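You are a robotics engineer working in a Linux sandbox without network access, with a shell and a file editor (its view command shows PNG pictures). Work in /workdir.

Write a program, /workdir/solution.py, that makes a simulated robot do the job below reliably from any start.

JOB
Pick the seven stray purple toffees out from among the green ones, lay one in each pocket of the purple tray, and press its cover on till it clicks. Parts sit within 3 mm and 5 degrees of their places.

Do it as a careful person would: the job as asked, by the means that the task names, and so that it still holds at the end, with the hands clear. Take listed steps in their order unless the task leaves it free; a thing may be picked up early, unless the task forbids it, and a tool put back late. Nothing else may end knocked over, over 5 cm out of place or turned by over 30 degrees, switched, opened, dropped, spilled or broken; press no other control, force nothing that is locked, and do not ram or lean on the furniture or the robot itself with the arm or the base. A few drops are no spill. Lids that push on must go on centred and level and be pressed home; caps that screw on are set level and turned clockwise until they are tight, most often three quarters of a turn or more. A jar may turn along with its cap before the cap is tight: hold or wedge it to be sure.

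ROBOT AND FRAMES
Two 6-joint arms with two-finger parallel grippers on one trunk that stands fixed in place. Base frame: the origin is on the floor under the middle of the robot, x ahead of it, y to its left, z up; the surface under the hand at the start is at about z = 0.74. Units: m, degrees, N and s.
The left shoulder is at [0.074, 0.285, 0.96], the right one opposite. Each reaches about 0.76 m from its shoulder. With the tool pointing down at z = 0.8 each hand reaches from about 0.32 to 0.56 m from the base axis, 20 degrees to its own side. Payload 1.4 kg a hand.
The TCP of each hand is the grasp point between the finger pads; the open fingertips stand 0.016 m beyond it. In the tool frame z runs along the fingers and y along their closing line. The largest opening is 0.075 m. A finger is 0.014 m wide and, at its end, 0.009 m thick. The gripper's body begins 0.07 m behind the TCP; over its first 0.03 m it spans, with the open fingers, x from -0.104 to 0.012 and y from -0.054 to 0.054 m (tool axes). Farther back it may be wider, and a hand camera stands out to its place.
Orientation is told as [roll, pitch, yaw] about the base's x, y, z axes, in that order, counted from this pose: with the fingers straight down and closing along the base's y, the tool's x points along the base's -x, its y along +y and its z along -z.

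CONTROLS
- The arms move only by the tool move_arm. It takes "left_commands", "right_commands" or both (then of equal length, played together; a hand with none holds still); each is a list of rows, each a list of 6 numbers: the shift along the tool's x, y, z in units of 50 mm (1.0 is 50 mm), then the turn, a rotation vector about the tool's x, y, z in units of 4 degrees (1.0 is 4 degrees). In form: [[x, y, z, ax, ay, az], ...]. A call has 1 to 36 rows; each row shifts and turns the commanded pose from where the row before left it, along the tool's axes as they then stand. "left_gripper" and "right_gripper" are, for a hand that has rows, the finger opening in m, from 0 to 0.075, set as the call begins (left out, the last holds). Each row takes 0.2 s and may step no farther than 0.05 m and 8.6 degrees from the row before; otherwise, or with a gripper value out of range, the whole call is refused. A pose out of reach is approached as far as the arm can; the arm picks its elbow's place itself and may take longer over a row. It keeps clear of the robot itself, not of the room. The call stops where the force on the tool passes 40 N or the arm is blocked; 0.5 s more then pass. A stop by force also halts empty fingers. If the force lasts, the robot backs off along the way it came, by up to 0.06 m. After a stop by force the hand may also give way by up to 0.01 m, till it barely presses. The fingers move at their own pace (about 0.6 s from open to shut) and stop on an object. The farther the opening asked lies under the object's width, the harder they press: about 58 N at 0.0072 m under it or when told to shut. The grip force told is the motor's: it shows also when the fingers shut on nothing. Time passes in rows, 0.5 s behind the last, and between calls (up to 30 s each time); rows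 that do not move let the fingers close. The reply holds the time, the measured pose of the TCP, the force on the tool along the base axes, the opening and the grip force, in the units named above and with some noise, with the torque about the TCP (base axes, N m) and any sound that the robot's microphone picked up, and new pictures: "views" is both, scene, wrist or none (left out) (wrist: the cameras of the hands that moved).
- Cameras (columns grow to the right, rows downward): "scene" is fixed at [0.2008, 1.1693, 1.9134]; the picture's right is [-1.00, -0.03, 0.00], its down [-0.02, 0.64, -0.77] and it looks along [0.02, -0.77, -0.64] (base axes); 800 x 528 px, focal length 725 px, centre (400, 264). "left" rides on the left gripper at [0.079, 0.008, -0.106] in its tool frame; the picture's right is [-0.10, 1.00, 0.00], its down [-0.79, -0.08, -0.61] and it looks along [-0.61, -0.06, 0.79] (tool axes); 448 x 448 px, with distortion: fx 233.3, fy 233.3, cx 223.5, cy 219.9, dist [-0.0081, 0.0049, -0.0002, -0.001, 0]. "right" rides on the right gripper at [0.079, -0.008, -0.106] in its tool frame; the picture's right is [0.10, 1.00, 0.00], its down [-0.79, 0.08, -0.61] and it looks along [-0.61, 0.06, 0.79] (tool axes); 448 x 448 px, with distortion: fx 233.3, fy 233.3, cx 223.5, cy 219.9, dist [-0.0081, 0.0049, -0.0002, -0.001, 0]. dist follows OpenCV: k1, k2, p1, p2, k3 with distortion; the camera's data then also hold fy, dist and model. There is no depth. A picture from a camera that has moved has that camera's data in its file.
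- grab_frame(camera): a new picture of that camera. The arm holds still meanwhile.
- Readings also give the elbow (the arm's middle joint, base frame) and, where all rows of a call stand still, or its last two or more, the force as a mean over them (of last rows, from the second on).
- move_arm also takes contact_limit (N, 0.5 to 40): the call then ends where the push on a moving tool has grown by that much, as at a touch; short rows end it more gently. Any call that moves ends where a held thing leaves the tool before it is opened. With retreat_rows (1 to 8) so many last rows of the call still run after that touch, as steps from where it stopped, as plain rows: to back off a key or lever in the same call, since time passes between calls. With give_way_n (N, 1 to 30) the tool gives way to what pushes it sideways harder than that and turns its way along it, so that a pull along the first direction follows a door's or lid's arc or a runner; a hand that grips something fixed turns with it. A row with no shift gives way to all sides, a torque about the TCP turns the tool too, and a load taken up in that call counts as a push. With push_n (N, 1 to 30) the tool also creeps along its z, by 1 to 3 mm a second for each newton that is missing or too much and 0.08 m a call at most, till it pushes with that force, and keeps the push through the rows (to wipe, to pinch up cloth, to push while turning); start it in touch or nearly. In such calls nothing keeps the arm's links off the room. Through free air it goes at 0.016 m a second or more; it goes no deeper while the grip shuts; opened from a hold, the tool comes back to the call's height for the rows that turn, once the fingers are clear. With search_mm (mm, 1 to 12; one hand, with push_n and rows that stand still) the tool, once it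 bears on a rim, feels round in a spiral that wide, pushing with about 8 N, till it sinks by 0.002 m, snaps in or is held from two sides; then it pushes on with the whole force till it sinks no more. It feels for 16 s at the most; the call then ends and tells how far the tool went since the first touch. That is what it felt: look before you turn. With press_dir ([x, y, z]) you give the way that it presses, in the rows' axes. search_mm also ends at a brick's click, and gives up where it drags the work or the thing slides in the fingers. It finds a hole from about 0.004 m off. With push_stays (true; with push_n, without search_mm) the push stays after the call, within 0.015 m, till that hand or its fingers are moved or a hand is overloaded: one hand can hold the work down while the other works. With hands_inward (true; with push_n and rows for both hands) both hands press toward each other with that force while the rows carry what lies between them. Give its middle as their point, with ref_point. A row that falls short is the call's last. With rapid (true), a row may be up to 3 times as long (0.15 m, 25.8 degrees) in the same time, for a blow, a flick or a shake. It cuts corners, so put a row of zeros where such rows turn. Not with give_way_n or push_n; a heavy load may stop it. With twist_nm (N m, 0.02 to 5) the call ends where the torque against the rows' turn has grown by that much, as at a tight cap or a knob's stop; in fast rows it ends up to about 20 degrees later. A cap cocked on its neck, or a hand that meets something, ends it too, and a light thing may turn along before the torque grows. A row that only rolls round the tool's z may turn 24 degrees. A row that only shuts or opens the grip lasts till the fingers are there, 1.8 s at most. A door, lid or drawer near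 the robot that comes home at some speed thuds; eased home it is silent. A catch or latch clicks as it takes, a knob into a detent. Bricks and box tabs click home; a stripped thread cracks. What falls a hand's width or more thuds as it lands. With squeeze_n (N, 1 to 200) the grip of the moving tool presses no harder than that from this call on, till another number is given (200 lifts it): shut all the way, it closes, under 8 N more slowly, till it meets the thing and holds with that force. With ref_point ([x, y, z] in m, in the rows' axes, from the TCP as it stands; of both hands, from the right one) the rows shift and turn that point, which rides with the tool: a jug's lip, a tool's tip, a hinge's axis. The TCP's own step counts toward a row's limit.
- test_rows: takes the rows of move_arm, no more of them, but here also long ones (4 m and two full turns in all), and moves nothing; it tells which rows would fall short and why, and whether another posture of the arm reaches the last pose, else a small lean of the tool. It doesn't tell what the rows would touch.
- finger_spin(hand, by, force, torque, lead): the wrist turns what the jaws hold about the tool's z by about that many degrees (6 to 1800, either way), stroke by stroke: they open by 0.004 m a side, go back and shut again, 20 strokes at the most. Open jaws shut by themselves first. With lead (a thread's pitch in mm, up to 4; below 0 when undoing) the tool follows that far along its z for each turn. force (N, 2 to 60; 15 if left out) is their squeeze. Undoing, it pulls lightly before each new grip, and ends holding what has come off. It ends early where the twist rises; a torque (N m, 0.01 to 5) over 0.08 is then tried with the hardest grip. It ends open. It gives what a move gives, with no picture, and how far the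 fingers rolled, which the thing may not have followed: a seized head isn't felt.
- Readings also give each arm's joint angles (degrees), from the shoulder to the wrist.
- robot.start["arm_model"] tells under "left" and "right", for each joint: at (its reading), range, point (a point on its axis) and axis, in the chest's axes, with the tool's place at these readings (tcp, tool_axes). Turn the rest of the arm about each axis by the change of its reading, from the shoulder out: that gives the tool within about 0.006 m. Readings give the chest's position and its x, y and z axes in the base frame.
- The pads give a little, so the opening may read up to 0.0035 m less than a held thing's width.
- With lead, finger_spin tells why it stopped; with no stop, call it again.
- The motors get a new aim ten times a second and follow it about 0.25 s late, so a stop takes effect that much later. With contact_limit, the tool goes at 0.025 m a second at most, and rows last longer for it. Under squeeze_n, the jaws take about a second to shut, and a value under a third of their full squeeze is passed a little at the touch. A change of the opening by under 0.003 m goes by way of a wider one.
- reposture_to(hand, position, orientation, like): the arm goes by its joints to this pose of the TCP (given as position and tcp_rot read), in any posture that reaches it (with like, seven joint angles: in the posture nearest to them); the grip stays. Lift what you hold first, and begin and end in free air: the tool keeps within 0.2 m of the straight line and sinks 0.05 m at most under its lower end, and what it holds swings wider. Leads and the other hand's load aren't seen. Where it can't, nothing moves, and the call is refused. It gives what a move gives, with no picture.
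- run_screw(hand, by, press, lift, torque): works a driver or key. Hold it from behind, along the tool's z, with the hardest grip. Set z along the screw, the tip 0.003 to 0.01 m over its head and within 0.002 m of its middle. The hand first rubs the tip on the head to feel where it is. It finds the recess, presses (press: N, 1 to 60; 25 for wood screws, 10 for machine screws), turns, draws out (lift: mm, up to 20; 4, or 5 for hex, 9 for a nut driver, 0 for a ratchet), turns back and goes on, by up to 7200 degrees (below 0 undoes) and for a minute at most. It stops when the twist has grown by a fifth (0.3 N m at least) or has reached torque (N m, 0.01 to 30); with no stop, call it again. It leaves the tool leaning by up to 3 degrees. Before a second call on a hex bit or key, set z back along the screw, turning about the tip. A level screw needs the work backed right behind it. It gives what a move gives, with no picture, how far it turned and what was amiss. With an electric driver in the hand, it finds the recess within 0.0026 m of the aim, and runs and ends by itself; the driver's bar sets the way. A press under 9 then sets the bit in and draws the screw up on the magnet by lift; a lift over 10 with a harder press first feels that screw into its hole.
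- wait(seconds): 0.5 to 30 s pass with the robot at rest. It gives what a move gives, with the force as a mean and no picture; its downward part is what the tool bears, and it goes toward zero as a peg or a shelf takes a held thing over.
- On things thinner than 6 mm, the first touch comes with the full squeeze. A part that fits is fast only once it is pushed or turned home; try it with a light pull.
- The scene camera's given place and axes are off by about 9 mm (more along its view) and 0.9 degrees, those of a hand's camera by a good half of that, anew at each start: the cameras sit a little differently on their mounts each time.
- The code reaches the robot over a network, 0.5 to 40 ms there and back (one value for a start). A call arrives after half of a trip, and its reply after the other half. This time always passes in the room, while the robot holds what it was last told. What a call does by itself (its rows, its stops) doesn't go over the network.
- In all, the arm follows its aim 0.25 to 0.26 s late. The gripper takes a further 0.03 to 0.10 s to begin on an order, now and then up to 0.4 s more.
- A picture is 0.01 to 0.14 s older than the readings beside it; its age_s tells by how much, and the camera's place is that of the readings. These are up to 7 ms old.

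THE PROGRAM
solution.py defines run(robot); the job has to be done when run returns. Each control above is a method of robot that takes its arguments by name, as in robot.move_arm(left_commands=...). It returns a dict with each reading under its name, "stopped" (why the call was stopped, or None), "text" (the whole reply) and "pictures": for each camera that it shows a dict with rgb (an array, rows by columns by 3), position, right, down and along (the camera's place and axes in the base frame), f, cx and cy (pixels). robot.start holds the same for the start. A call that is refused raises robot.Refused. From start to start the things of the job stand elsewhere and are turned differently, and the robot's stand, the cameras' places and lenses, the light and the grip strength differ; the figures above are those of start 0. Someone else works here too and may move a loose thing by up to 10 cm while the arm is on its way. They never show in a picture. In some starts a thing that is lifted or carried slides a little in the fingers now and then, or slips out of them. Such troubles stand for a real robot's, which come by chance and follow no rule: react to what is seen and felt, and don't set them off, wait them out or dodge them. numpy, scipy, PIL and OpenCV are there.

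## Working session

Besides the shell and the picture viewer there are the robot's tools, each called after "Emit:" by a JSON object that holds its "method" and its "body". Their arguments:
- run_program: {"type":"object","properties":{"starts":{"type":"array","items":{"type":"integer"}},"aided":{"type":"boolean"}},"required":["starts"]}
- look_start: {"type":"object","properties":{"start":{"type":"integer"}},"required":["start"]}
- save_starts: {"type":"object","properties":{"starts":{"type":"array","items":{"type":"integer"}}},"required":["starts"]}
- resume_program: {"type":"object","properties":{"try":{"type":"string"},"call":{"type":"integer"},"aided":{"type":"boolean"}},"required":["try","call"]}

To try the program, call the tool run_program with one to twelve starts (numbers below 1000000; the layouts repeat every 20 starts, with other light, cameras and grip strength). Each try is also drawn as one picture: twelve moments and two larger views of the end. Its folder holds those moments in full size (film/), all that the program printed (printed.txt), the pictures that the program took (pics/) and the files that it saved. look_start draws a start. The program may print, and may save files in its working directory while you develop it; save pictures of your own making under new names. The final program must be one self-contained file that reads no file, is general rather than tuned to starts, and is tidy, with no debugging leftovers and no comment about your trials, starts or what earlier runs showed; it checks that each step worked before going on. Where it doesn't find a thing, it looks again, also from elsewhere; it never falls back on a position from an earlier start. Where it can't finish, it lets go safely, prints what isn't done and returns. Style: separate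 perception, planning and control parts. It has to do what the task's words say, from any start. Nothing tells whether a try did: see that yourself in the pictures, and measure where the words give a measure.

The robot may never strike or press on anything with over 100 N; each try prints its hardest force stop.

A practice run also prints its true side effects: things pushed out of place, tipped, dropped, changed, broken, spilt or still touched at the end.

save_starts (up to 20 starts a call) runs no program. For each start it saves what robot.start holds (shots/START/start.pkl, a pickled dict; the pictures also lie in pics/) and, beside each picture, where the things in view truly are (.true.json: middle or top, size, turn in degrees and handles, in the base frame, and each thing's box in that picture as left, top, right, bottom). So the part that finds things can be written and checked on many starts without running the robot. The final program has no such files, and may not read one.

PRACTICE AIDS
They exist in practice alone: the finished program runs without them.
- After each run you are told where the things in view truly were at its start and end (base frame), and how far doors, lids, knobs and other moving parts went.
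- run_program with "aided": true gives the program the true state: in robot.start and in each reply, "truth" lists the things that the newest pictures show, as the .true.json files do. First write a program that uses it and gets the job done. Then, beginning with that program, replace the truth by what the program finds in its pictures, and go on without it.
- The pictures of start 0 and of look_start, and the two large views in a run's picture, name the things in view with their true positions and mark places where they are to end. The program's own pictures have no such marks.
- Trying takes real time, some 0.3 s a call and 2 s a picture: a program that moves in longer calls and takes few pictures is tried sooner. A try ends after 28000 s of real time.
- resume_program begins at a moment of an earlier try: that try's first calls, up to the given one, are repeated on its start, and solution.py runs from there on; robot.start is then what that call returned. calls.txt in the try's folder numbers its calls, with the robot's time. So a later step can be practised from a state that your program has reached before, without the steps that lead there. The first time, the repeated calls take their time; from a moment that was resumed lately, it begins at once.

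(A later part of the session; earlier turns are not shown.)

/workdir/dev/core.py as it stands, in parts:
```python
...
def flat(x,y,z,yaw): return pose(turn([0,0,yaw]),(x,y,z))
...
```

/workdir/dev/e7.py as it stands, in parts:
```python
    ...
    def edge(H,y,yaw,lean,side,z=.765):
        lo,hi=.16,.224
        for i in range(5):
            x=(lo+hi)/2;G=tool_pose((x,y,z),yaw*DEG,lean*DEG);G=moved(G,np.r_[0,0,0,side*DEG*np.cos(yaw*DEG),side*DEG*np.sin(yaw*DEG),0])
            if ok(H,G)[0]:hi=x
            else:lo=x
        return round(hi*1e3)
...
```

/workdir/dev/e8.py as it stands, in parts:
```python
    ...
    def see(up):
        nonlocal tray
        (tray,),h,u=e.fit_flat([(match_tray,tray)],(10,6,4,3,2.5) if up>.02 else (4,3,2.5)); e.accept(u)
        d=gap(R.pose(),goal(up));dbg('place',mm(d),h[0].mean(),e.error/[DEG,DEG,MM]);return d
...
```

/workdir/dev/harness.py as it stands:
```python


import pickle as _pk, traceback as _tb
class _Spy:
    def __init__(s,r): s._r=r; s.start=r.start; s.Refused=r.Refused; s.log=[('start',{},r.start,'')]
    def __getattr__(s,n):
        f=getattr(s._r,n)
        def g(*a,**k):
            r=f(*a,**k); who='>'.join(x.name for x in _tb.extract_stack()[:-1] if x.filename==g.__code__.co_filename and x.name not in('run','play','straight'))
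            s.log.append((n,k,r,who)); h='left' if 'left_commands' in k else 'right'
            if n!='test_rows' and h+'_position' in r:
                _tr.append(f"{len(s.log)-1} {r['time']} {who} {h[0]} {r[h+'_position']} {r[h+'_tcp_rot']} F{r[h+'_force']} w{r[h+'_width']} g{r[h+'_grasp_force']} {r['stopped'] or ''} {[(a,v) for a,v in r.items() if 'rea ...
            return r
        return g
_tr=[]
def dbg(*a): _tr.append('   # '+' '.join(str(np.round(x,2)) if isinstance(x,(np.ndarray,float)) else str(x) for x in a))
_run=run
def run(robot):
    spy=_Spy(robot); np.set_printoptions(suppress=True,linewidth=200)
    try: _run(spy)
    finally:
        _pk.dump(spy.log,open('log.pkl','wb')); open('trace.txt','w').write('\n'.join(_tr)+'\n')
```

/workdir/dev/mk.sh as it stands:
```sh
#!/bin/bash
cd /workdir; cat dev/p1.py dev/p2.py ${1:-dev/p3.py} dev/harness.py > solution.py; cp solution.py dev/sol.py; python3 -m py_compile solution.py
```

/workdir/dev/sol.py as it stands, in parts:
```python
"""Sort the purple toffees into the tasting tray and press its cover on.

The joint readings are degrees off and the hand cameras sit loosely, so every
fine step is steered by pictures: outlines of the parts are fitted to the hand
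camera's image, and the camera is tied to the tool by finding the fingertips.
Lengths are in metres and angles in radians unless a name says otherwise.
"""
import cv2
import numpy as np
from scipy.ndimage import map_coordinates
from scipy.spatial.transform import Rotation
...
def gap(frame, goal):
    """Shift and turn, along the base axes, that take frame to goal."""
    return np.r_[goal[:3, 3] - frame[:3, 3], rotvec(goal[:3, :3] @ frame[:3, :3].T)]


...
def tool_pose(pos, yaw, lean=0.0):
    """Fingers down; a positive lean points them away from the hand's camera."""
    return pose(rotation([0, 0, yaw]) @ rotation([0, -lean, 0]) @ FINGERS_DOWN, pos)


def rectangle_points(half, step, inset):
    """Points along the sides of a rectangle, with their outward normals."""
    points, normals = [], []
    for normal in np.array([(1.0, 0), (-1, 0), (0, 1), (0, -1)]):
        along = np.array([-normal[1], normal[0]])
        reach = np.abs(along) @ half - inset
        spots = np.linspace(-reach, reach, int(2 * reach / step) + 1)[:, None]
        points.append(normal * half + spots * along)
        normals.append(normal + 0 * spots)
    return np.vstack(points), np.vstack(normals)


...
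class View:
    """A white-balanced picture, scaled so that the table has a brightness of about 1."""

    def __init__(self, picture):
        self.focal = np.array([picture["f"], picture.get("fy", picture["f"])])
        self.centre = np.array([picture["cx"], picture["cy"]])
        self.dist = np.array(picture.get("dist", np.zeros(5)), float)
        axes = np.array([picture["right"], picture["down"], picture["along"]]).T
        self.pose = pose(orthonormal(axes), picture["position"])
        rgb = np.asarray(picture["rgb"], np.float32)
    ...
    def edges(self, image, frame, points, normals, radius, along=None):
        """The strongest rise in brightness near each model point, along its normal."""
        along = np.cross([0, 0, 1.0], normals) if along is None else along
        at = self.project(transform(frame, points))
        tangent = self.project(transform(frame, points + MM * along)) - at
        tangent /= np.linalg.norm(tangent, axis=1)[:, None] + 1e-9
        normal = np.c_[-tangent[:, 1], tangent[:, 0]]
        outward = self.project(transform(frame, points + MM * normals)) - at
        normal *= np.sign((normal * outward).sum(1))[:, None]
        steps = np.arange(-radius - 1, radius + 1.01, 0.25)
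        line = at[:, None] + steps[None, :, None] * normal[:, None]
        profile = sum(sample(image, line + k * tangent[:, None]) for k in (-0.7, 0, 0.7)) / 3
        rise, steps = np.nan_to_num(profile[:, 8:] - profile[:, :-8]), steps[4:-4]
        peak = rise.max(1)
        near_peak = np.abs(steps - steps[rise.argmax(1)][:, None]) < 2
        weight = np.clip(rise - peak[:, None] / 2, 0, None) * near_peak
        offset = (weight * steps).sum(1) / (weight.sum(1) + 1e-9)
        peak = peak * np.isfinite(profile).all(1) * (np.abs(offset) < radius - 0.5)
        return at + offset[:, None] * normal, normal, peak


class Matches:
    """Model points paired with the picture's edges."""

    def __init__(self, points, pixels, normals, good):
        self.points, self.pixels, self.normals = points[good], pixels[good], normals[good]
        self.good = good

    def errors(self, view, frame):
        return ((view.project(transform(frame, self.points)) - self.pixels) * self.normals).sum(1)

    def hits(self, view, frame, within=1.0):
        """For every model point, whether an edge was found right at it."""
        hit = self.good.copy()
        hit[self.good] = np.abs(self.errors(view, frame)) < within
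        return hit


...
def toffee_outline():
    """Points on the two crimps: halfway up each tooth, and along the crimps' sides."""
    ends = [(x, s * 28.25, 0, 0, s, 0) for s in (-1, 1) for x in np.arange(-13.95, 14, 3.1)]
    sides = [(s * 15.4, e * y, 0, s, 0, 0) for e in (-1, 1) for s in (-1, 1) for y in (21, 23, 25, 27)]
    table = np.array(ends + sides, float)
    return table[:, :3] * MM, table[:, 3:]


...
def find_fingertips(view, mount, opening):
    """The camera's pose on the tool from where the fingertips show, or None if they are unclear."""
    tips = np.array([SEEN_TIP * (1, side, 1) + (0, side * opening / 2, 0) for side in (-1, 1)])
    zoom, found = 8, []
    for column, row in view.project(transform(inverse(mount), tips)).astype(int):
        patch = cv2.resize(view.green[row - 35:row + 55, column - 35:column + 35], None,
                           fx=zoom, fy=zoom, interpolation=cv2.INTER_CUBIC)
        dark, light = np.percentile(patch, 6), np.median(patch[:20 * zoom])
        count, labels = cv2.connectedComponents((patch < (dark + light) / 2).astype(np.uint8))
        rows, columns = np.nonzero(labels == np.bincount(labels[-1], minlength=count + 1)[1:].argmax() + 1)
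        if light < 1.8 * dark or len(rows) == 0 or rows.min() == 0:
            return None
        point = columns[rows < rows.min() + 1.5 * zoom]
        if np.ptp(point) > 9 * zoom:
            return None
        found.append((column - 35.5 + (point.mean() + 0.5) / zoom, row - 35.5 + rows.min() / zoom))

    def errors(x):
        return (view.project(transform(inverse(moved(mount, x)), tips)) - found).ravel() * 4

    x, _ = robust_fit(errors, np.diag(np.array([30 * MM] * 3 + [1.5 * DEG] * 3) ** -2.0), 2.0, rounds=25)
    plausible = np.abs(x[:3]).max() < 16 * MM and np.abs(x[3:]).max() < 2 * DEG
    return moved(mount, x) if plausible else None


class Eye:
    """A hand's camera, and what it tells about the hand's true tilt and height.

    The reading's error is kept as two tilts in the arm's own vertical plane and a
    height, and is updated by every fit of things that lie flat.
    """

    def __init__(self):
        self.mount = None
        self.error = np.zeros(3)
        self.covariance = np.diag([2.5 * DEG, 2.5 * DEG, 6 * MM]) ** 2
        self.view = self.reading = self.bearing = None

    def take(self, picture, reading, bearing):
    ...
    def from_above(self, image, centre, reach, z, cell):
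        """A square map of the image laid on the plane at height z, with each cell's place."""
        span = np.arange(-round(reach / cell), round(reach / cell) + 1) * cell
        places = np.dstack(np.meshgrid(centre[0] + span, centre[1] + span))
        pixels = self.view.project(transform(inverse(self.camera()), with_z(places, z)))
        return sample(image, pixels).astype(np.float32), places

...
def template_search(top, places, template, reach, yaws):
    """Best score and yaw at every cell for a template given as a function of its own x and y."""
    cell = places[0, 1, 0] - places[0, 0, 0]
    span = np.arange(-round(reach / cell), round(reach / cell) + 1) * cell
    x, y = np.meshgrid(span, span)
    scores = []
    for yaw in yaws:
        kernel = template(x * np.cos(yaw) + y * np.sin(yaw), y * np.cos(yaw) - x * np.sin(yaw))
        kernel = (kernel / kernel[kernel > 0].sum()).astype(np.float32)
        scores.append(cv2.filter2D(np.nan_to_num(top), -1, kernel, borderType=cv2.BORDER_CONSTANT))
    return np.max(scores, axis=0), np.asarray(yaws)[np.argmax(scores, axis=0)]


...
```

```bash
cd /workdir; cp dev/p1.py dev/p1_old.py; cp dev/p2.py dev/p2_old.py
cat > dev/p1.py <<'E'
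"""Sort the purple toffees into the tasting tray and press its cover on.

The joint readings are degrees off and the hand cameras sit loosely, so every
fine step is steered by pictures: outlines of the parts are fitted to the hand
camera's image, and the camera is tied to the tool by finding the fingertips.
The right hand fills and closes the tray; the left hand brings within its reach
the toffees that lie too far away.

Lengths are in metres and angles in radians. Poses are 4 x 4 matrices.
"""
from collections import namedtuple
from itertools import product

import cv2
import numpy as np
from scipy.ndimage import map_coordinates
from scipy.spatial.transform import Rotation

MM = 1e-3
DEG = np.pi / 180

# The parts. A toffee's frame is at its middle, the tray's and the cover's under theirs.
TABLE_Z = 0.74
TOFFEE_HALF = np.array([15.5, 30, 8]) * MM
LYING_Z = TABLE_Z + 4 * MM + TOFFEE_HALF[2]
TRAY_HALF = np.array([101, 85]) * MM
DECK_HALF = np.array([94.2, 78.3]) * MM
FLANGE_H, POCKET_FLOOR_H, DECK_H = 4.7 * MM, 6.2 * MM, 14 * MM
POCKET_HALF = np.array([17.7, 32.3]) * MM
LINER_INSET = 1.15 * MM
POCKETS = np.array([(44.2 * (i - 1.5), -36.1) for i in range(4)]
                   + [(44.2 * (i - 1), 36.1) for i in range(3)]) * MM
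COVER_HALF = np.array([98, 82, 14.4]) * MM
HANDLE_HALF = np.array([7.6, 24.3, 10.7]) * MM
HANDLE_H = 2 * COVER_HALF[2] + HANDLE_HALF[2]
COVER_HOME_H = 6 * MM

# The robot. The plate that carries the arms overhangs the table's near edge.
FINGERS_DOWN = np.diag([-1.0, 1.0, -1.0])
FULL_OPENING = 75 * MM
FINGER_REACH, FINGER_HALF_WIDTH, FINGER_THICKNESS = 16 * MM, 7 * MM, 9 * MM
SEEN_TIP = np.array([7.5, 1.7, 12.7]) * MM
BODY_END = np.array([-104, 0, -70]) * MM
PLATE_X, PLATE_Z = 0.165, 0.865


# ------------------------------------------------------------------ geometry

def rotation(vector):
    return Rotation.from_rotvec(vector).as_matrix()


def rotvec(matrix):
    return Rotation.from_matrix(matrix).as_rotvec()


def pose(rot=np.eye(3), pos=(0, 0, 0)):
    frame = np.eye(4)
    frame[:3, :3], frame[:3, 3] = rot, pos
    return frame


def flat_pose(x, y, z, yaw):
    return pose(rotation([0, 0, yaw]), (x, y, z))


def inverse(frame):
    return pose(frame[:3, :3].T, -frame[:3, :3].T @ frame[:3, 3])


def transform(frame, points):
    return np.asarray(points) @ frame[:3, :3].T + frame[:3, 3]


def small_move(six):
    return pose(rotation(six[3:]), six[:3])


def shifted(frame, x=0.0, y=0.0, z=0.0):
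    return pose(frame[:3, :3], frame[:3, 3] + (x, y, z))


def gap(frame, goal):
    """Shift and turn, along the base axes, that take frame to goal."""
    return np.r_[goal[:3, 3] - frame[:3, 3], rotvec(goal[:3, :3] @ frame[:3, :3].T)]


def moved(frame, six):
    return pose(rotation(six[3:]) @ frame[:3, :3], frame[:3, 3] + six[:3])


def apart(frame, other):
    """The level distance between two poses."""
    return np.linalg.norm(frame[:2, 3] - other[:2, 3])


def yaw_of(frame):
    return np.arctan2(frame[1, 0], frame[0, 0])


def flattened(frame):
    return flat_pose(*frame[:3, 3], np.arctan2(-frame[0, 1], frame[1, 1]))


def both_ways(frame):
    """A symmetric part's pose and the same turned by half a turn."""
    return [frame, frame @ flat_pose(0, 0, 0, np.pi)]


def wrap(angle, period=2 * np.pi):
    return (angle + period / 2) % period - period / 2


def orthonormal(matrix):
    u, _, vt = np.linalg.svd(matrix)
    return u @ vt


def tool_pose(pos, yaw, lean=0.0):
    """Fingers down; a positive lean points them away from the hand's camera."""
    return pose(rotation([0, 0, yaw]) @ rotation([0, -lean, 0]) @ FINGERS_DOWN, pos)


def with_z(points, z=0.0):
    return np.concatenate([points, np.broadcast_to(z, points.shape[:-1])[..., None]], axis=-1)


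def underside(half):
    """The lower corners of a box."""
    return np.array(list(product((-1, 1), (-1, 1), (-1,)))) * half


def rectangle_points(half, step, inset):
    """Points along the sides of a rectangle, with their outward normals."""
    points, normals = [], []
    for normal in np.array([(1.0, 0), (-1, 0), (0, 1), (0, -1)]):
        along = np.array([-normal[1], normal[0]])
        reach = np.abs(along) @ half - inset
        spots = np.linspace(-reach, reach, int(2 * reach / step) + 1)[:, None]
        points.append(normal * half + spots * along)
        normals.append(normal + 0 * spots)
    return np.vstack(points), np.vstack(normals)


def box_silhouette(half, height, eye, step):
    """Points on the edges that bound a box as seen from eye, with their normals and directions."""
    centre = np.array([0, 0, height])
    points, normals, directions = [], [], []
    for axis, along in enumerate(np.eye(3)):
        spots = np.arange(step / 2 - half[axis], half[axis] - step / 4, step)[:, None]
        for one, other in product((-1, 1), repeat=2):
            faces = np.array([one * np.roll(along, 1), other * np.roll(along, 2)])
            if np.ptp(np.sign(faces @ (eye - centre) - np.abs(faces) @ half)) > 0:
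                points.append(centre + faces.sum(0) * half + spots * along)
                normals.append(faces.sum(0) + 0 * spots)
                directions.append(along + 0 * spots)
    return np.vstack(points), np.vstack(normals), np.vstack(directions)


def pocket_poses(tray):
    """The poses of toffees that sit in the pockets."""
    return [tray @ flat_pose(x, y, POCKET_FLOOR_H + TOFFEE_HALF[2], 0) for x, y in POCKETS]


def robust_fit(residuals, spreads, scale, start=None, rounds=3):
    """Gauss-Newton with a Cauchy loss and a zero-mean prior of the given spreads."""
    information = np.diag(np.asarray(spreads) ** -2.0)
    x = np.zeros(len(spreads)) if start is None else start
    for _ in range(rounds):
        r = residuals(x)
        jac = np.array([residuals(x + step) - r for step in 1e-6 * np.eye(len(x))]).T / 1e-6
        weight = 1 / (1 + (r / scale) ** 2) / max(scale, 0.6) ** 2
        hessian = jac.T @ (jac * weight[:, None]) + information
        x = x - np.linalg.solve(hessian, jac.T @ (weight * r) + information @ x)
    return x


# ---------------------------------------------------------------- perception

WIDE, NARROW = (9, 6, 4, 2.5), (4, 3, 2.5)    # search radii for edges, in pixels

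Fit = namedtuple("Fit", "pose hits")


def sample(image, pixels):
    return map_coordinates(image, [pixels[..., 1], pixels[..., 0]], order=1, cval=np.nan)


class View:
    """A white-balanced picture, scaled so that the table has a brightness of about 1."""

    def __init__(self, picture):
        self.focal = np.array([picture["f"], picture.get("fy", picture["f"])])
        self.centre = np.array([picture["cx"], picture["cy"]])
        self.dist = np.array(picture.get("dist", np.zeros(5)), float)
        axes = np.array([picture["right"], picture["down"], picture["along"]]).T
        self.pose = pose(orthonormal(axes), picture["position"])
        rgb = np.asarray(picture["rgb"], np.float32)
        pixels = rgb[::3, ::3].reshape(-1, 3)
        grey = pixels[np.ptp(pixels, axis=1) <= max(0.25, np.percentile(
            np.ptp(pixels, axis=1) / (pixels.mean(1) + 1), 20)) * (pixels.mean(1) + 1)]
        light = grey[grey.mean(1) >= 0.6 * np.percentile(grey.mean(1), 90)]
        self.rgb = rgb / np.maximum(np.median(light, axis=0), 1)
        self.red, self.green, self.blue = self.rgb.transpose(2, 0, 1)
        self.soft = cv2.GaussianBlur(self.rgb, (0, 0), 0.8)
        self.purple = (self.soft[..., 2] - self.soft[..., 1]) / (self.soft.mean(2) + 0.1)

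    def project(self, points):
        depth = np.maximum(points[..., 2], 1e-3)
        x, y = points[..., 0] / depth, points[..., 1] / depth
        k1, k2, p1, p2, k3 = self.dist
        r2 = np.minimum(x * x + y * y, 4)
        gain = 1 + r2 * (k1 + r2 * (k2 + r2 * k3))
        bent = np.stack([x * gain + 2 * p1 * x * y + p2 * (r2 + 2 * x * x),
                         y * gain + p1 * (r2 + 2 * y * y) + 2 * p2 * x * y], -1)
        return bent * self.focal + self.centre

    def edges(self, image, frame, points, normals, radius, along=None):
        """The strongest rise in brightness near each model point, along its normal."""
        along = np.cross([0, 0, 1.0], normals) if along is None else along
        at = self.project(transform(frame, points))
        tangent = self.project(transform(frame, points + MM * along)) - at
        tangent /= np.linalg.norm(tangent, axis=1)[:, None] + 1e-9
        normal = np.c_[-tangent[:, 1], tangent[:, 0]]
        outward = self.project(transform(frame, points + MM * normals)) - at
        normal *= np.sign((normal * outward).sum(1))[:, None]
        steps = np.arange(-radius - 1, radius + 1.01, 0.25)
        line = at[:, None] + steps[None, :, None] * normal[:, None]
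        profile = sum(sample(image, line + k * tangent[:, None]) for k in (-0.7, 0, 0.7)) / 3
        rise, steps = np.nan_to_num(profile[:, 8:] - profile[:, :-8]), steps[4:-4]
        peak = rise.max(1)
        near_peak = np.abs(steps - steps[rise.argmax(1)][:, None]) < 2
        weight = np.clip(rise - peak[:, None] / 2, 0, None) * near_peak
        offset = (weight * steps).sum(1) / (weight.sum(1) + 1e-9)
        peak = peak * np.isfinite(profile).all(1) * (np.abs(offset) < radius - 0.5)
        return at + offset[:, None] * normal, normal, peak


class Matches:
    """Model points paired with the picture's edges."""

    def __init__(self, *parts):
        points, pixels, normals, self.good = map(np.concatenate, zip(*parts))
        self.points, self.pixels, self.normals = points[self.good], pixels[self.good], normals[self.good]

    def errors(self, view, frame):
        return ((view.project(transform(frame, self.points)) - self.pixels) * self.normals).sum(1)

    def hits(self, view, frame, within=1.2):
        """For every model point, whether an edge was found right at it."""
        hit = self.good.copy()
        hit[self.good] = np.abs(self.errors(view, frame)) < within
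        return hit


TRAY_BORDER, TRAY_BORDER_OUT = rectangle_points(TRAY_HALF, 5 * MM, 12 * MM)


def match_tray(view, frame, radius):
    """The tray's border, then its pockets; which edge shows depends on where the camera is."""
    eye = inverse(frame)[:3, 3]
    away = TRAY_BORDER_OUT
    flange, deck, eye_at = np.abs(away) @ TRAY_HALF, np.abs(away) @ DECK_HALF, away @ eye[:2]
    side_shows = eye_at > flange
    deck_hides = ~side_shows & ((deck - eye_at) / (eye[2] - DECK_H) > (flange - eye_at) / (eye[2] - FLANGE_H))
    border = with_z(TRAY_BORDER + away * np.where(deck_hides, deck - flange, 0)[:, None],
                    np.where(side_shows, 0, np.where(deck_hides, DECK_H, FLANGE_H)))
    rim, out = rectangle_points(POCKET_HALF, 5 * MM, 5 * MM)
    rim, out = (POCKETS[:, None] + rim).reshape(-1, 2), np.tile(out, (len(POCKETS), 1))
    slope = ((eye[:2] - rim) * out).sum(1) / (eye[2] - DECK_H)
    liner_shows = slope * (DECK_H - POCKET_FLOOR_H) < LINER_INSET
    rim = with_z(rim - out * (LINER_INSET * liner_shows)[:, None], np.where(liner_shows, POCKET_FLOOR_H, DECK_H))
    points = np.vstack([border, rim])
    pixels, normals, rise = view.edges(view.green, frame, points, with_z(np.vstack([away, -out])), radius)
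    inside, outside = pixels - 2.5 * normals, pixels + 2.5 * normals
    good = ((rise > 0.1) & (sample(view.purple, inside) > 0.2) & (sample(view.purple, outside) < 0.15)
            & (sample(view.green, outside) > 0.4))
    return Matches((points, pixels, normals, good))


def border_found(hits):
    """Whether the tray's border pins it down both ways."""
    sides = [hits[:len(TRAY_BORDER)][TRAY_BORDER_OUT @ out > 0.5].mean() for out in ((1, 0), (-1, 0), (0, 1), (0, -1))]
    return min(max(sides[:2]), max(sides[2:])) > 0.35


def toffee_outline():
    """Points on the two crimps: halfway up each tooth, and along the crimps' sides."""
    ends = [(x, s * 28.25, 0, 0, s, 0) for s in (-1, 1) for x in np.arange(-13.95, 14, 3.1)]
    sides = [(s * 15.4, e * y, 0, s, 0, 0) for e in (-1, 1) for s in (-1, 1) for y in (21, 23, 25, 27)]
    table = np.array(ends + sides, float)
    return table[:, :3] * MM, table[:, 3:]


TOFFEE_EDGE, TOFFEE_EDGE_OUT = toffee_outline()


def match_toffee(view, frame, radius):
    pixels, normals, rise = view.edges(view.blue, frame, TOFFEE_EDGE, TOFFEE_EDGE_OUT, radius)
    inside, outside = pixels - 2.5 * normals, pixels + 2.5 * normals
    dark, light = sample(view.soft[..., 2], inside), sample(view.soft[..., 2], outside)
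    good = (rise > 0.07) & (dark < 0.5) & (light > 1.4 * dark) & (sample(view.purple, inside) > 0.1)
    return Matches((TOFFEE_EDGE, pixels, normals, good))


def handle_edges(view, frame, radius):
    points, out, along = box_silhouette(HANDLE_HALF, HANDLE_H, inverse(frame)[:3, 3], 2 * MM)
    pixels, normals, rise = view.edges(view.green, frame, points, out, radius, along)
    inside, outside = sample(view.purple, pixels - 2.5 * normals), sample(view.purple, pixels + 2.5 * normals)
    return points, pixels, normals, (rise > 0.06) & (inside > 0.25) & (outside < 0.7 * inside)


def shell_edges(view, frame, radius):
    points, out, along = box_silhouette(COVER_HALF, COVER_HALF[2], inverse(frame)[:3, 3], 5 * MM)
    pixels, normals, rise = view.edges(view.red, frame, points, out, radius, along)
    inside = pixels - 2.5 * normals
    return points, pixels, normals, (rise > 0.03) & (sample(view.green, inside) > 0.45) & (sample(view.purple, inside) < 0.15)


def match_handle(view, frame, radius):
    return Matches(handle_edges(view, frame, radius))


def match_cover(view, frame, radius):
    return Matches(handle_edges(view, frame, radius), shell_edges(view, frame, radius))


def find_fingertips(view, mount, opening):
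    """The camera's pose on the tool from where the fingertips show, or None if they are unclear."""
    tips = np.array([SEEN_TIP * (1, side, 1) + (0, side * opening / 2, 0) for side in (-1, 1)])
    zoom, found = 8, []
    for column, row in view.project(transform(inverse(mount), tips)).astype(int):
        patch = cv2.resize(view.green[row - 35:row + 55, column - 35:column + 35], None,
                           fx=zoom, fy=zoom, interpolation=cv2.INTER_CUBIC)
        dark, light = np.percentile(patch, 6), np.median(patch[:20 * zoom])
        count, labels = cv2.connectedComponents((patch < (dark + light) / 2).astype(np.uint8))
        rows, columns = np.nonzero(labels == np.bincount(labels[-1], minlength=count + 1)[1:].argmax() + 1)
        if light < 1.8 * dark or len(rows) == 0 or rows.min() == 0:
            return None
        point = columns[rows < rows.min() + 1.5 * zoom]
        if np.ptp(point) > 9 * zoom:
            return None
        found.append((column - 35.5 + (point.mean() + 0.5) / zoom, row - 35.5 + rows.min() / zoom))

    def errors(x):
        return (view.project(transform(inverse(moved(mount, x)), tips)) - found).ravel() * 4

    x = robust_fit(errors, [30 * MM] * 3 + [1.5 * DEG] * 3, 2.0, rounds=25)
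    plausible = np.abs(x[:3]).max() < 16 * MM and np.abs(x[3:]).max() < 2 * DEG
    return moved(mount, x) if plausible else None


class Eye:
    """A hand's camera, and what it tells about the hand's true tilt and height.

    The reading's error is kept as two tilts, in and across the arm's own vertical
    plane, and a height. It is learnt from things that are known to lie flat.
    """

    def __init__(self):
        self.mount = None
        self.error = np.zeros(3)
        self.levelled = False
        self.view = self.reading = self.bearing = None

    def take(self, picture, reading, bearing):
        self.view, self.reading, self.bearing = View(picture), reading, bearing

    def offset(self, bearing, change=0.0):
        tilt_out, tilt_round, height = self.error + change
        return np.r_[0, 0, height, rotation([0, 0, bearing]) @ (tilt_out, tilt_round, 0)]

    def camera(self, change=0.0):
        return moved(self.reading, self.offset(self.bearing, change)) @ self.mount

    def look_up(self, image, points):
        return sample(image, self.view.project(transform(inverse(self.camera()), points)))

    def from_above(self, image, centre, reach, z, cell):
        """A square map of the image laid on the plane at height z, with each cell's place."""
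        span = np.arange(-round(reach / cell), round(reach / cell) + 1) * cell
        places = np.dstack(np.meshgrid(centre[0] + span, centre[1] + span))
        return self.look_up(image, with_z(places, z)).astype(np.float32), places

    def level(self, match, frames, radii, believable):
        """Fit things that lie flat, and with them the hand's error; None if the fit isn't believable."""
        slack = 10 * MM if radii == WIDE else 2 * MM
        tilt = 3 * DEG if not self.levelled else 1 * DEG if radii == WIDE else 0.15 * DEG
        spreads = np.r_[tilt, tilt, slack / 2, np.tile([slack, slack, slack / 0.15], len(frames))]

        def placed(x):
            return [moved(frame, np.r_[dx, dy, 0, 0, 0, turn])
                    for frame, (dx, dy, turn) in zip(frames, x[3:].reshape(-1, 3))]

        def seen(x):
            to_camera = inverse(self.camera(x[:3]))
            return [to_camera @ frame for frame in placed(x)]

        def errors(x):
            return np.concatenate([m.errors(self.view, frame) for m, frame in zip(matches, seen(x))])

        x = np.zeros(len(spreads))
        for radius in radii:
            matches = [match(self.view, frame, radius) for frame in seen(x)]
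            x = robust_fit(errors, spreads, radius / 5, x)
        hits = np.concatenate([m.hits(self.view, frame) for m, frame in zip(matches, seen(x))])
        dbg('level', match.__name__, placed(x)[0][:3, 3] / MM, yaw_of(placed(x)[0]) / DEG, hits.sum(), len(hits), (self.error + x[:3]) / [DEG, DEG, MM], believable(hits))
        if not believable(hits):
            return None
        self.error, self.levelled = self.error + x[:3], True
        return placed(x)

    def fit(self, match, frame, spreads, radii):
        """Fit one thing in all six ways; spreads are along and about its own axes."""
        start = inverse(self.camera()) @ frame
        x = np.zeros(6)
        for radius in radii:
            matches = match(self.view, start @ small_move(x), radius)
            x = robust_fit(lambda x: matches.errors(self.view, start @ small_move(x)), spreads, radius / 5, x)
        return Fit(frame @ small_move(x), matches.hits(self.view, start @ small_move(x)))

    def hits(self, match, frame, within):
        seen = inverse(self.camera()) @ frame
        return match(self.view, seen, within + 2).hits(self.view, seen, within)


def template_search(top, places, template, reach, yaws):
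    """Best score and yaw at every cell for a template given as a function of its own x and y."""
    cell = places[0, 1, 0] - places[0, 0, 0]
    span = np.arange(-round(reach / cell), round(reach / cell) + 1) * cell
    x, y = np.meshgrid(span, span)
    scores = []
    for yaw in yaws:
        kernel = template(x * np.cos(yaw) + y * np.sin(yaw), y * np.cos(yaw) - x * np.sin(yaw))
        kernel = (kernel / kernel[kernel > 0].sum()).astype(np.float32)
        scores.append(cv2.filter2D(np.nan_to_num(top), -1, kernel, borderType=cv2.BORDER_CONSTANT))
    return np.max(scores, axis=0), np.asarray(yaws)[np.argmax(scores, axis=0)]


def peaks(score, yaw, places, z, least, room):
    """Poses at the best scores, no two within room (half sizes) of each other."""
    found = []
    while score.max() > least and len(found) < 12:
        best = np.unravel_index(score.argmax(), score.shape)
        found.append(flat_pose(*places[best], z, yaw[best]))
        local = transform(inverse(found[-1]), with_z(places, z))
        score = np.where((np.abs(local[..., :2]) < room).all(2), 0, score)
    return found


def tray_template(x, y):
    plastic = (np.abs(x) < TRAY_HALF[0]) & (np.abs(y) < TRAY_HALF[1])
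    weight = np.where(plastic, 1.0, -1.0 * ((np.abs(x) < TRAY_HALF[0] + 0.02) & (np.abs(y) < TRAY_HALF[1] + 0.02)))
    for px, py in POCKETS:
        weight[(np.abs(x - px) < POCKET_HALF[0]) & (np.abs(y - py) < POCKET_HALF[1])] = -0.7
    return weight


def toffee_template(x, y):
    x, y = np.abs(x) / MM, np.abs(y) / MM
    return np.select([(x < 15) & (y < 18), (x < 15) & (y < 29), (x < 21) & (y < 35)], [0.15, 1.0, -0.6], 0.0)


def handle_template(x, y):
    x, y = np.abs(x) / MM, np.abs(y) / MM
    return np.select([(x < 8) & (y < 25), (x < 18) & (y < 40), (x < 30) & (y < 52)], [1.0, 0.0, -0.3], 0.0)


def plastic_colour(view):
    return np.clip(view.purple / 0.3, 0, 1) * np.clip((view.soft[..., 2] - 0.35) / 0.25, 0, 1)


def crimp_colour(view):
    return np.clip((view.purple - 0.08) / 0.17, 0, 1) * np.clip((0.6 - view.soft[..., 2]) / 0.25, 0, 1)


def find_tray(eye, centre, reach):
    top, places = eye.from_above(plastic_colour(eye.view), centre, reach + 0.14, TABLE_Z + 0.012, 3 * MM)
    score, yaw = template_search(top, places, tray_template, 0.16, np.arange(0, 360, 4) * DEG)
    for guess in peaks(score, yaw, places, TABLE_Z, 0.25, TRAY_HALF)[:1]:
        return follow_tray(eye, guess)
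    return None


def follow_tray(eye, tray, close=False):
    """The tray's pose near where it was, or None. Close up, only a part of it has to show."""
    radii, believable = (NARROW, lambda hits: hits.sum() >= 30) if close else (WIDE, border_found)
    fitted = eye.level(match_tray, [tray], radii, believable)
    return fitted[0] if fitted else None


def fit_toffee(eye, guess):
    return eye.fit(match_toffee, flattened(guess), np.array([10 * MM, 10 * MM, 6 * MM, 0.7 * DEG, 0.7 * DEG, 8 * DEG]), WIDE)


def find_toffees(eye, centre, reach, z=LYING_Z):
    """The purple toffees that show clearly within reach of centre."""
    top, places = eye.from_above(crimp_colour(eye.view), centre, reach + 0.04, z, 2 * MM)
    score, yaw = template_search(top, places, toffee_template, 0.042, np.arange(0, 180, 6) * DEG)
    score[np.linalg.norm(places - centre[:2], axis=2) > reach] = 0
    guesses = peaks(score, yaw, places, z, 0.45, (0.027, 0.05))
    if len(guesses) > 1 and not eye.levelled:
        guesses = eye.level(match_toffee, guesses, WIDE, lambda hits: hits.mean() > 0.6) or guesses
    fits = [fit_toffee(eye, guess) for guess in guesses]
    dbg('toffees', [((f.pose[:3, 3] / MM).round().astype(int).tolist(), round(float(f.hits.mean()), 2)) for f in fits])
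    return [fit.pose for fit in fits if fit.hits.mean() > 0.55]


def follow_toffee(eye, toffee):
    """The toffee's pose near where it was, or None."""
    fit = fit_toffee(eye, toffee)
    dbg('toffee', fit.pose[:3, 3] / MM, yaw_of(fit.pose) / DEG, fit.hits.mean())
    if fit.hits.mean() > 0.6:
        return fit.pose
    for found in find_toffees(eye, toffee[:3, 3], 15 * MM, toffee[2, 3]):
        return max(both_ways(found), key=lambda way: way[:3, 0] @ toffee[:3, 0])
    return None


def follow_held_toffee(eye, toffee):
    """The pose of a toffee in the fingers, which may have slid or swivelled in them; None if unclear."""
    ends = TOFFEE_EDGE_OUT[:, 1]
    hits = eye.hits(match_toffee, toffee, 1.8)
    dbg('held', hits[ends < 0].mean(), hits[ends > 0].mean(), hits.mean())
    if min(hits[ends < 0].mean(), hits[ends > 0].mean()) >= 0.5:
        return toffee
    spreads = np.array([0.5 * MM, 6 * MM, 3 * MM, 8 * DEG, 0.7 * DEG, 1 * DEG])
    starts = [toffee @ small_move(np.array([0, slide * MM, 0, turn * DEG, 0, 0]))
              for slide, turn in product((0, -8, 8), (0, -18, 18))]
    best = max((eye.fit(match_toffee, start, spreads, WIDE) for start in starts), key=lambda fit: fit.hits.sum())
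    dbg('slipped', gap(np.eye(4), inverse(toffee) @ best.pose) / ([MM] * 3 + [DEG] * 3), best.hits.mean())
    return best.pose if best.hits.mean() > max(0.55, hits.mean()) else None


def pocket_state(eye, pocket):
    """'empty', 'filled' (a toffee sits in it as it should) or 'unclear'."""
    floor = transform(pocket, np.array(list(product((-9, 0, 9), range(-22, 23, 4), (-8,)))) * MM)
    bare = (eye.look_up(eye.view.green, floor) > 0.45) & (eye.look_up(eye.view.purple, floor) < 0.1)
    if bare.mean() > 0.95:
        return "empty"
    fit = eye.fit(match_toffee, pocket, np.array([3 * MM, 3 * MM, 0.3 * MM, 0.3 * DEG, 0.3 * DEG, 3 * DEG]), (5, 4, 3))
    corners = transform(inverse(pocket) @ fit.pose, underside(TOFFEE_HALF))
    dbg('pocket', bare.mean(), gap(np.eye(4), inverse(pocket) @ fit.pose) / ([MM] * 3 + [DEG] * 3), fit.hits.mean())
    inside = (np.abs(corners[:, :2]) < POCKET_HALF + 1.5 * MM).all()
    return "filled" if inside and fit.hits.mean() > 0.4 else "unclear"


def fit_cover(eye, guess, radii=WIDE):
    return eye.fit(match_cover, guess, np.array([8 * MM, 8 * MM, 5 * MM, 2 * DEG, 2 * DEG, 5 * DEG]), radii)


def follow_cover(eye, cover):
    """The cover's pose near where it was, or None."""
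    cover = eye.fit(match_handle, cover, np.array([10 * MM, 10 * MM, 2 * MM, 0.3 * DEG, 0.3 * DEG, 6 * DEG]), WIDE).pose
    fit = fit_cover(eye, cover)
    dbg('cover', fit.pose[:3, 3] / MM, rotvec(fit.pose[:3, :3] @ flattened(fit.pose)[:3, :3].T)[:2] / DEG, yaw_of(fit.pose) / DEG, fit.hits.mean())
    return fit.pose if fit.hits.mean() > 0.45 else None


def find_cover(eye, centre, reach):
    top, places = eye.from_above(plastic_colour(eye.view), centre, reach + 0.06, TABLE_Z + HANDLE_H, 2 * MM)
    score, yaw = template_search(top, places, handle_template, 0.06, np.arange(0, 180, 6) * DEG)
    for guess in peaks(score, yaw, places, TABLE_Z, 0.5, (0.03, 0.04))[:4]:
        cover = follow_cover(eye, guess)
        if cover is not None:
            return cover
    return None


class Surroundings:
    """How far each place round a toffee is from its neighbours, and from what can't be seen."""

    CELL, REACH = 1 * MM, 0.1

    def __init__(self, eye, toffee):
        blue, places = eye.from_above(eye.view.soft[..., 2], toffee[:3, 3], self.REACH, toffee[2, 3], self.CELL)
        local = transform(inverse(toffee), with_z(places, toffee[2, 3]))
        own = (np.abs(local[..., :2]) < TOFFEE_HALF[:2] + 2.5 * MM).all(2)
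        taken = ~(blue > 0.6 * np.nanpercentile(blue, 70)) & ~own
        taken = cv2.morphologyEx(taken.astype(np.uint8), cv2.MORPH_OPEN, np.ones((3, 3), np.uint8))
        taken = cv2.morphologyEx(taken, cv2.MORPH_CLOSE, np.ones((5, 5), np.uint8))
        self.distance = self.CELL * (cv2.distanceTransform(1 - taken, cv2.DIST_L2, 3)
                                     - cv2.distanceTransform(taken, cv2.DIST_L2, 3))
        self.corner = places[0, 0]
        dbg_map(self, blue, taken)

    def room(self, points):
        """The least distance from the points to a neighbour; negative inside one."""
        return np.nan_to_num(sample(self.distance, (points[..., :2] - self.corner) / self.CELL), nan=-0.02).min()
E
cat > dev/p2.py <<'E'


# ------------------------------------------------------------------ planning

LIFT = 62 * MM              # takes a toffee from the bin's floor over its rim
TIP_ABOVE_BASE = 5.5 * MM   # how far the fingertips stay above a toffee's underside
SLIDING_OPENING = 12 * MM

Grip = namedtuple("Grip", "tool opening cost")    # tool: its pose in the gripped thing's frame


class Kinematics:
    """The arm's joints as the robot describes them."""

    def __init__(self, start, side):
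        model = start["arm_model"][side]
        self.used = [i for i, axis in enumerate(model["axis"]) if np.any(axis)]
        chest = pose(np.array(start["chest axes"]).T, start["chest position"])
        self.at = np.array(model["at"])[self.used] * DEG
        self.limits = np.array(model["range"])[self.used] * DEG + (3 * DEG, -3 * DEG)
        self.limits[2, 0] = max(self.limits[2, 0], 25 * DEG)
        self.points = transform(chest, np.array(model["point"])[self.used])
        axes = np.array(model["axis"])[self.used] @ chest[:3, :3].T
        self.axes = axes / np.linalg.norm(axes, axis=1)[:, None]
        self.tool = chest @ pose(orthonormal(np.array(model["tool_axes"]).T), model["tcp"])

    def bearing(self, pos):
        return np.arctan2(pos[1] - self.points[0, 1], pos[0] - self.points[0, 0])

    def distance(self, pos):
        return np.linalg.norm(pos[:2] - self.points[0, :2])

    def forward(self, joints):
        frame, points, axes = np.eye(4), [], []
        for turn, point, axis in zip(rotation(self.axes * (joints - self.at)[:, None]), self.points, self.axes):
            points.append(transform(frame, point))
            axes.append(frame[:3, :3] @ axis)
            frame = frame @ pose(turn, point - turn @ point)
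        frame = frame @ self.tool
        return frame, np.vstack([np.cross(axes, frame[:3, 3] - points).T, np.transpose(axes)])

    def solve(self, goal):
        """Joint angles that reach the goal with some room to spare, or None."""
        bearing = self.bearing(goal[:3, 3])
        roll = wrap(bearing - yaw_of(goal @ pose(FINGERS_DOWN)))
        if abs(roll) > np.abs(self.limits[5]).max() + 15 * DEG:
            return None
        joints = np.array([bearing * np.sign(self.axes[0, 2]), 0.6, 1.7, 0.9, np.pi / 2,
                           roll * np.sign(self.axes[5] @ self.tool[:3, 2])])
        weight = np.array([1, 1, 1, 0.2, 0.2, 0.2])
        for _ in range(14):
            joints = np.clip(joints, *self.limits.T)
            frame, jac = self.forward(joints)
            error, jac = weight * gap(frame, goal), jac * weight[:, None]
            if np.linalg.norm(error) < 2e-5:
                return joints
            step = np.linalg.solve(jac.T @ jac + 1e-5 * np.eye(6), jac.T @ error)
            joints = joints + step * min(1, 0.5 / np.abs(step).max())
        return None


def clears_plate(tool, opening):
    """Whether the gripper and its camera keep clear of the robot's own plate."""
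    jaw = opening / 2 / MM
    corners = [(x, side * y, z) for side in (-1, 1) for x, y, z in (
        (7, jaw + 18, 0), (12, max(jaw + 26, 35), -70), (-60, max(jaw + 26, 45), -70), (29, 10, -90), (95, 15, -100))]
    at = transform(tool, np.array(corners) * MM)
    return not np.any((at[:, 0] < PLATE_X + 2 * MM) & (at[:, 2] < PLATE_Z))


def grip_on(heading, lean, tip_height, along=0.0):
    """The tool's pose in a thing's frame, along being towards the side away from the camera.

    tip_height is how far the fingers' lowest corner stays above the thing's origin.
    """
    drop = FINGER_REACH * np.cos(lean) + FINGER_HALF_WIDTH * abs(np.sin(lean))
    offset = along - 10 * MM * np.sin(lean)
    return tool_pose((offset * np.cos(heading), offset * np.sin(heading), tip_height + drop), heading, lean)


TOFFEE_GRIPS = [Grip(grip_on(heading * DEG, lean * DEG, TIP_ABOVE_BASE - TOFFEE_HALF[2], along * MM), opening * MM,
                     0.2 * abs(lean + 8) + 0.15 * abs(along) + (42 - opening))
                for heading, lean, along, opening in product((90, -90), (-15, -10, -5, 0, 8), range(-15, 16, 5), (42, 37))]


def footprints(tool, opening):
    """Where the two open fingertips come down."""
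    return transform(tool, [(x, side * (opening / 2 + y), FINGER_REACH - 3 * MM) for side in (-1, 1)
                            for x in np.linspace(-1, 1, 3) * FINGER_HALF_WIDTH for y in (0, FINGER_THICKNESS)])


def ranked_grips(toffee, surroundings, bin_middle):
    """Grips whose fingers fit between the neighbours, best first; the hand should stay over the bin."""
    ranked = []
    for grip in TOFFEE_GRIPS:
        tool = toffee @ grip.tool
        room = surroundings.room(footprints(tool, grip.opening)) / MM if surroundings else np.inf
        overhang = np.linalg.norm(transform(tool, BODY_END)[:2] - bin_middle) / MM - 170
        if room > 1:
            ranked.append(grip._replace(cost=grip.cost + 4 * max(5 - room, 0) + 0.3 * max(overhang, 0)))
    return sorted(ranked, key=lambda grip: grip.cost)


def camera_x(hand, tool):
    return (tool @ hand.eye.mount)[0, 3]


def way_to_put(hand, place, tool, opening, least_camera_x=0.0):
    """The place, turned so that the hand can put its load there and see past the plate; or None."""
    for way in sorted(both_ways(place), key=lambda way: (way @ tool)[0, 0]):
        if camera_x(hand, way @ tool) >= least_camera_x and hand.can_work_at(way @ tool, opening):
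            return way
    return None


def plan_move(hand, toffee, places, surroundings, bin_middle):
    """A grip on the toffee and the first of the places that it can be taken to with it; or None."""
    grips, feasible = ranked_grips(toffee, surroundings, bin_middle), {}
    for place in places:
        least_camera_x = min(PLATE_X - 10 * MM, place[0, 3] - 0.125 + hand.eye.mount[0, 3])
        for index, grip in enumerate(grips):
            if index not in feasible:
                feasible[index] = hand.can_work_at(toffee @ grip.tool, grip.opening)
            if feasible[index] and way_to_put(hand, place, grip.tool, 38 * MM, least_camera_x) is not None:
                return grip, place
    return None


def plan_slide(hand, toffee, surroundings, bin_middle):
    """A pressing pose on a toffee that can't be gripped, and a shift to where it can; or None."""
    outline = transform(toffee, with_z(rectangle_points(TOFFEE_HALF[:2], 6 * MM, 1 * MM)[0]))
    shifts = []
    for shift in np.array(list(product(range(-40, 41, 5), repeat=2))) * MM:
        pushed = -min(surroundings.room(outline + np.r_[shift * share, 0]) for share in (0.33, 0.66, 1))
        if pushed < 8 * MM and np.linalg.norm(shift) >= 10 * MM:
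            shifts.append((np.linalg.norm(shift) + 4 * max(pushed + 2 * MM, 0), *shift))
    presses = [toffee @ grip_on(heading * DEG, lean * DEG, TOFFEE_HALF[2])
               for lean, heading in product((-10, 0, 10), (0, 180, 90, -90))]
    presses = [press for press in presses if hand.can_work_at(press, SLIDING_OPENING)]
    for _, x, y in sorted(shifts):
        there = shifted(toffee, x, y)
        grips = [grip for grip in ranked_grips(there, surroundings, bin_middle)
                 if clears_plate(hand.as_read(shifted(there @ grip.tool, x=-4 * MM)), grip.opening)]
        if any(hand.can_work_at(there @ grip.tool, grip.opening) for grip in grips[:30]):
            for press in presses:
                if hand.reaches(shifted(press, x, y), SLIDING_OPENING):
                    return press, (x, y)
    return None


def viewpoint(hand, target, distance, turns=(0, 25, 50, -25, 75, -50), leans=(0, 10, 20, 30), rise=0.4):
    """A pose that shows the target clear of the fingers and of the plate, or None.

    turns are from the arm's own direction, in degrees like the leans; rise is the
    tangent of the angle by which the target lies above the picture's middle.
    """
    ray = np.array([0, -rise, 1]) / np.hypot(rise, 1)
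    seen_at = transform(hand.eye.mount, ray * distance)
    bearing = hand.arm.bearing(target)
    for turn, lean in product(turns, leans):
        tool = tool_pose((0, 0, 0), bearing + np.sign(bearing) * turn * DEG, lean * DEG)
        tool[:3, 3] = target - transform(tool, seen_at)
        camera = (tool @ hand.eye.mount)[:3, 3]
        past_plate = camera[0] + (target[0] - 0.035 - camera[0]) * (camera[2] - PLATE_Z) / (camera[2] - target[2])
        if past_plate > PLATE_X and tool[2, 3] > 0.825 and hand.reaches(tool, 42 * MM):
            return tool
    return None


def plan_cover_grip(hand, cover, tray):
    """A grip on the handle, across it or else over its ends, and the cover's place to go with it."""
    home = shifted(tray, z=COVER_HOME_H)
    for headings, opening in (((90, -90), 34 * MM), ((0, 180), 66 * MM)):
        for lean, heading in product((-8, 0, 6, 12, 18, 24, 30), headings):
            tool = grip_on(heading * DEG, lean * DEG, 2 * COVER_HALF[2] + 4 * MM)
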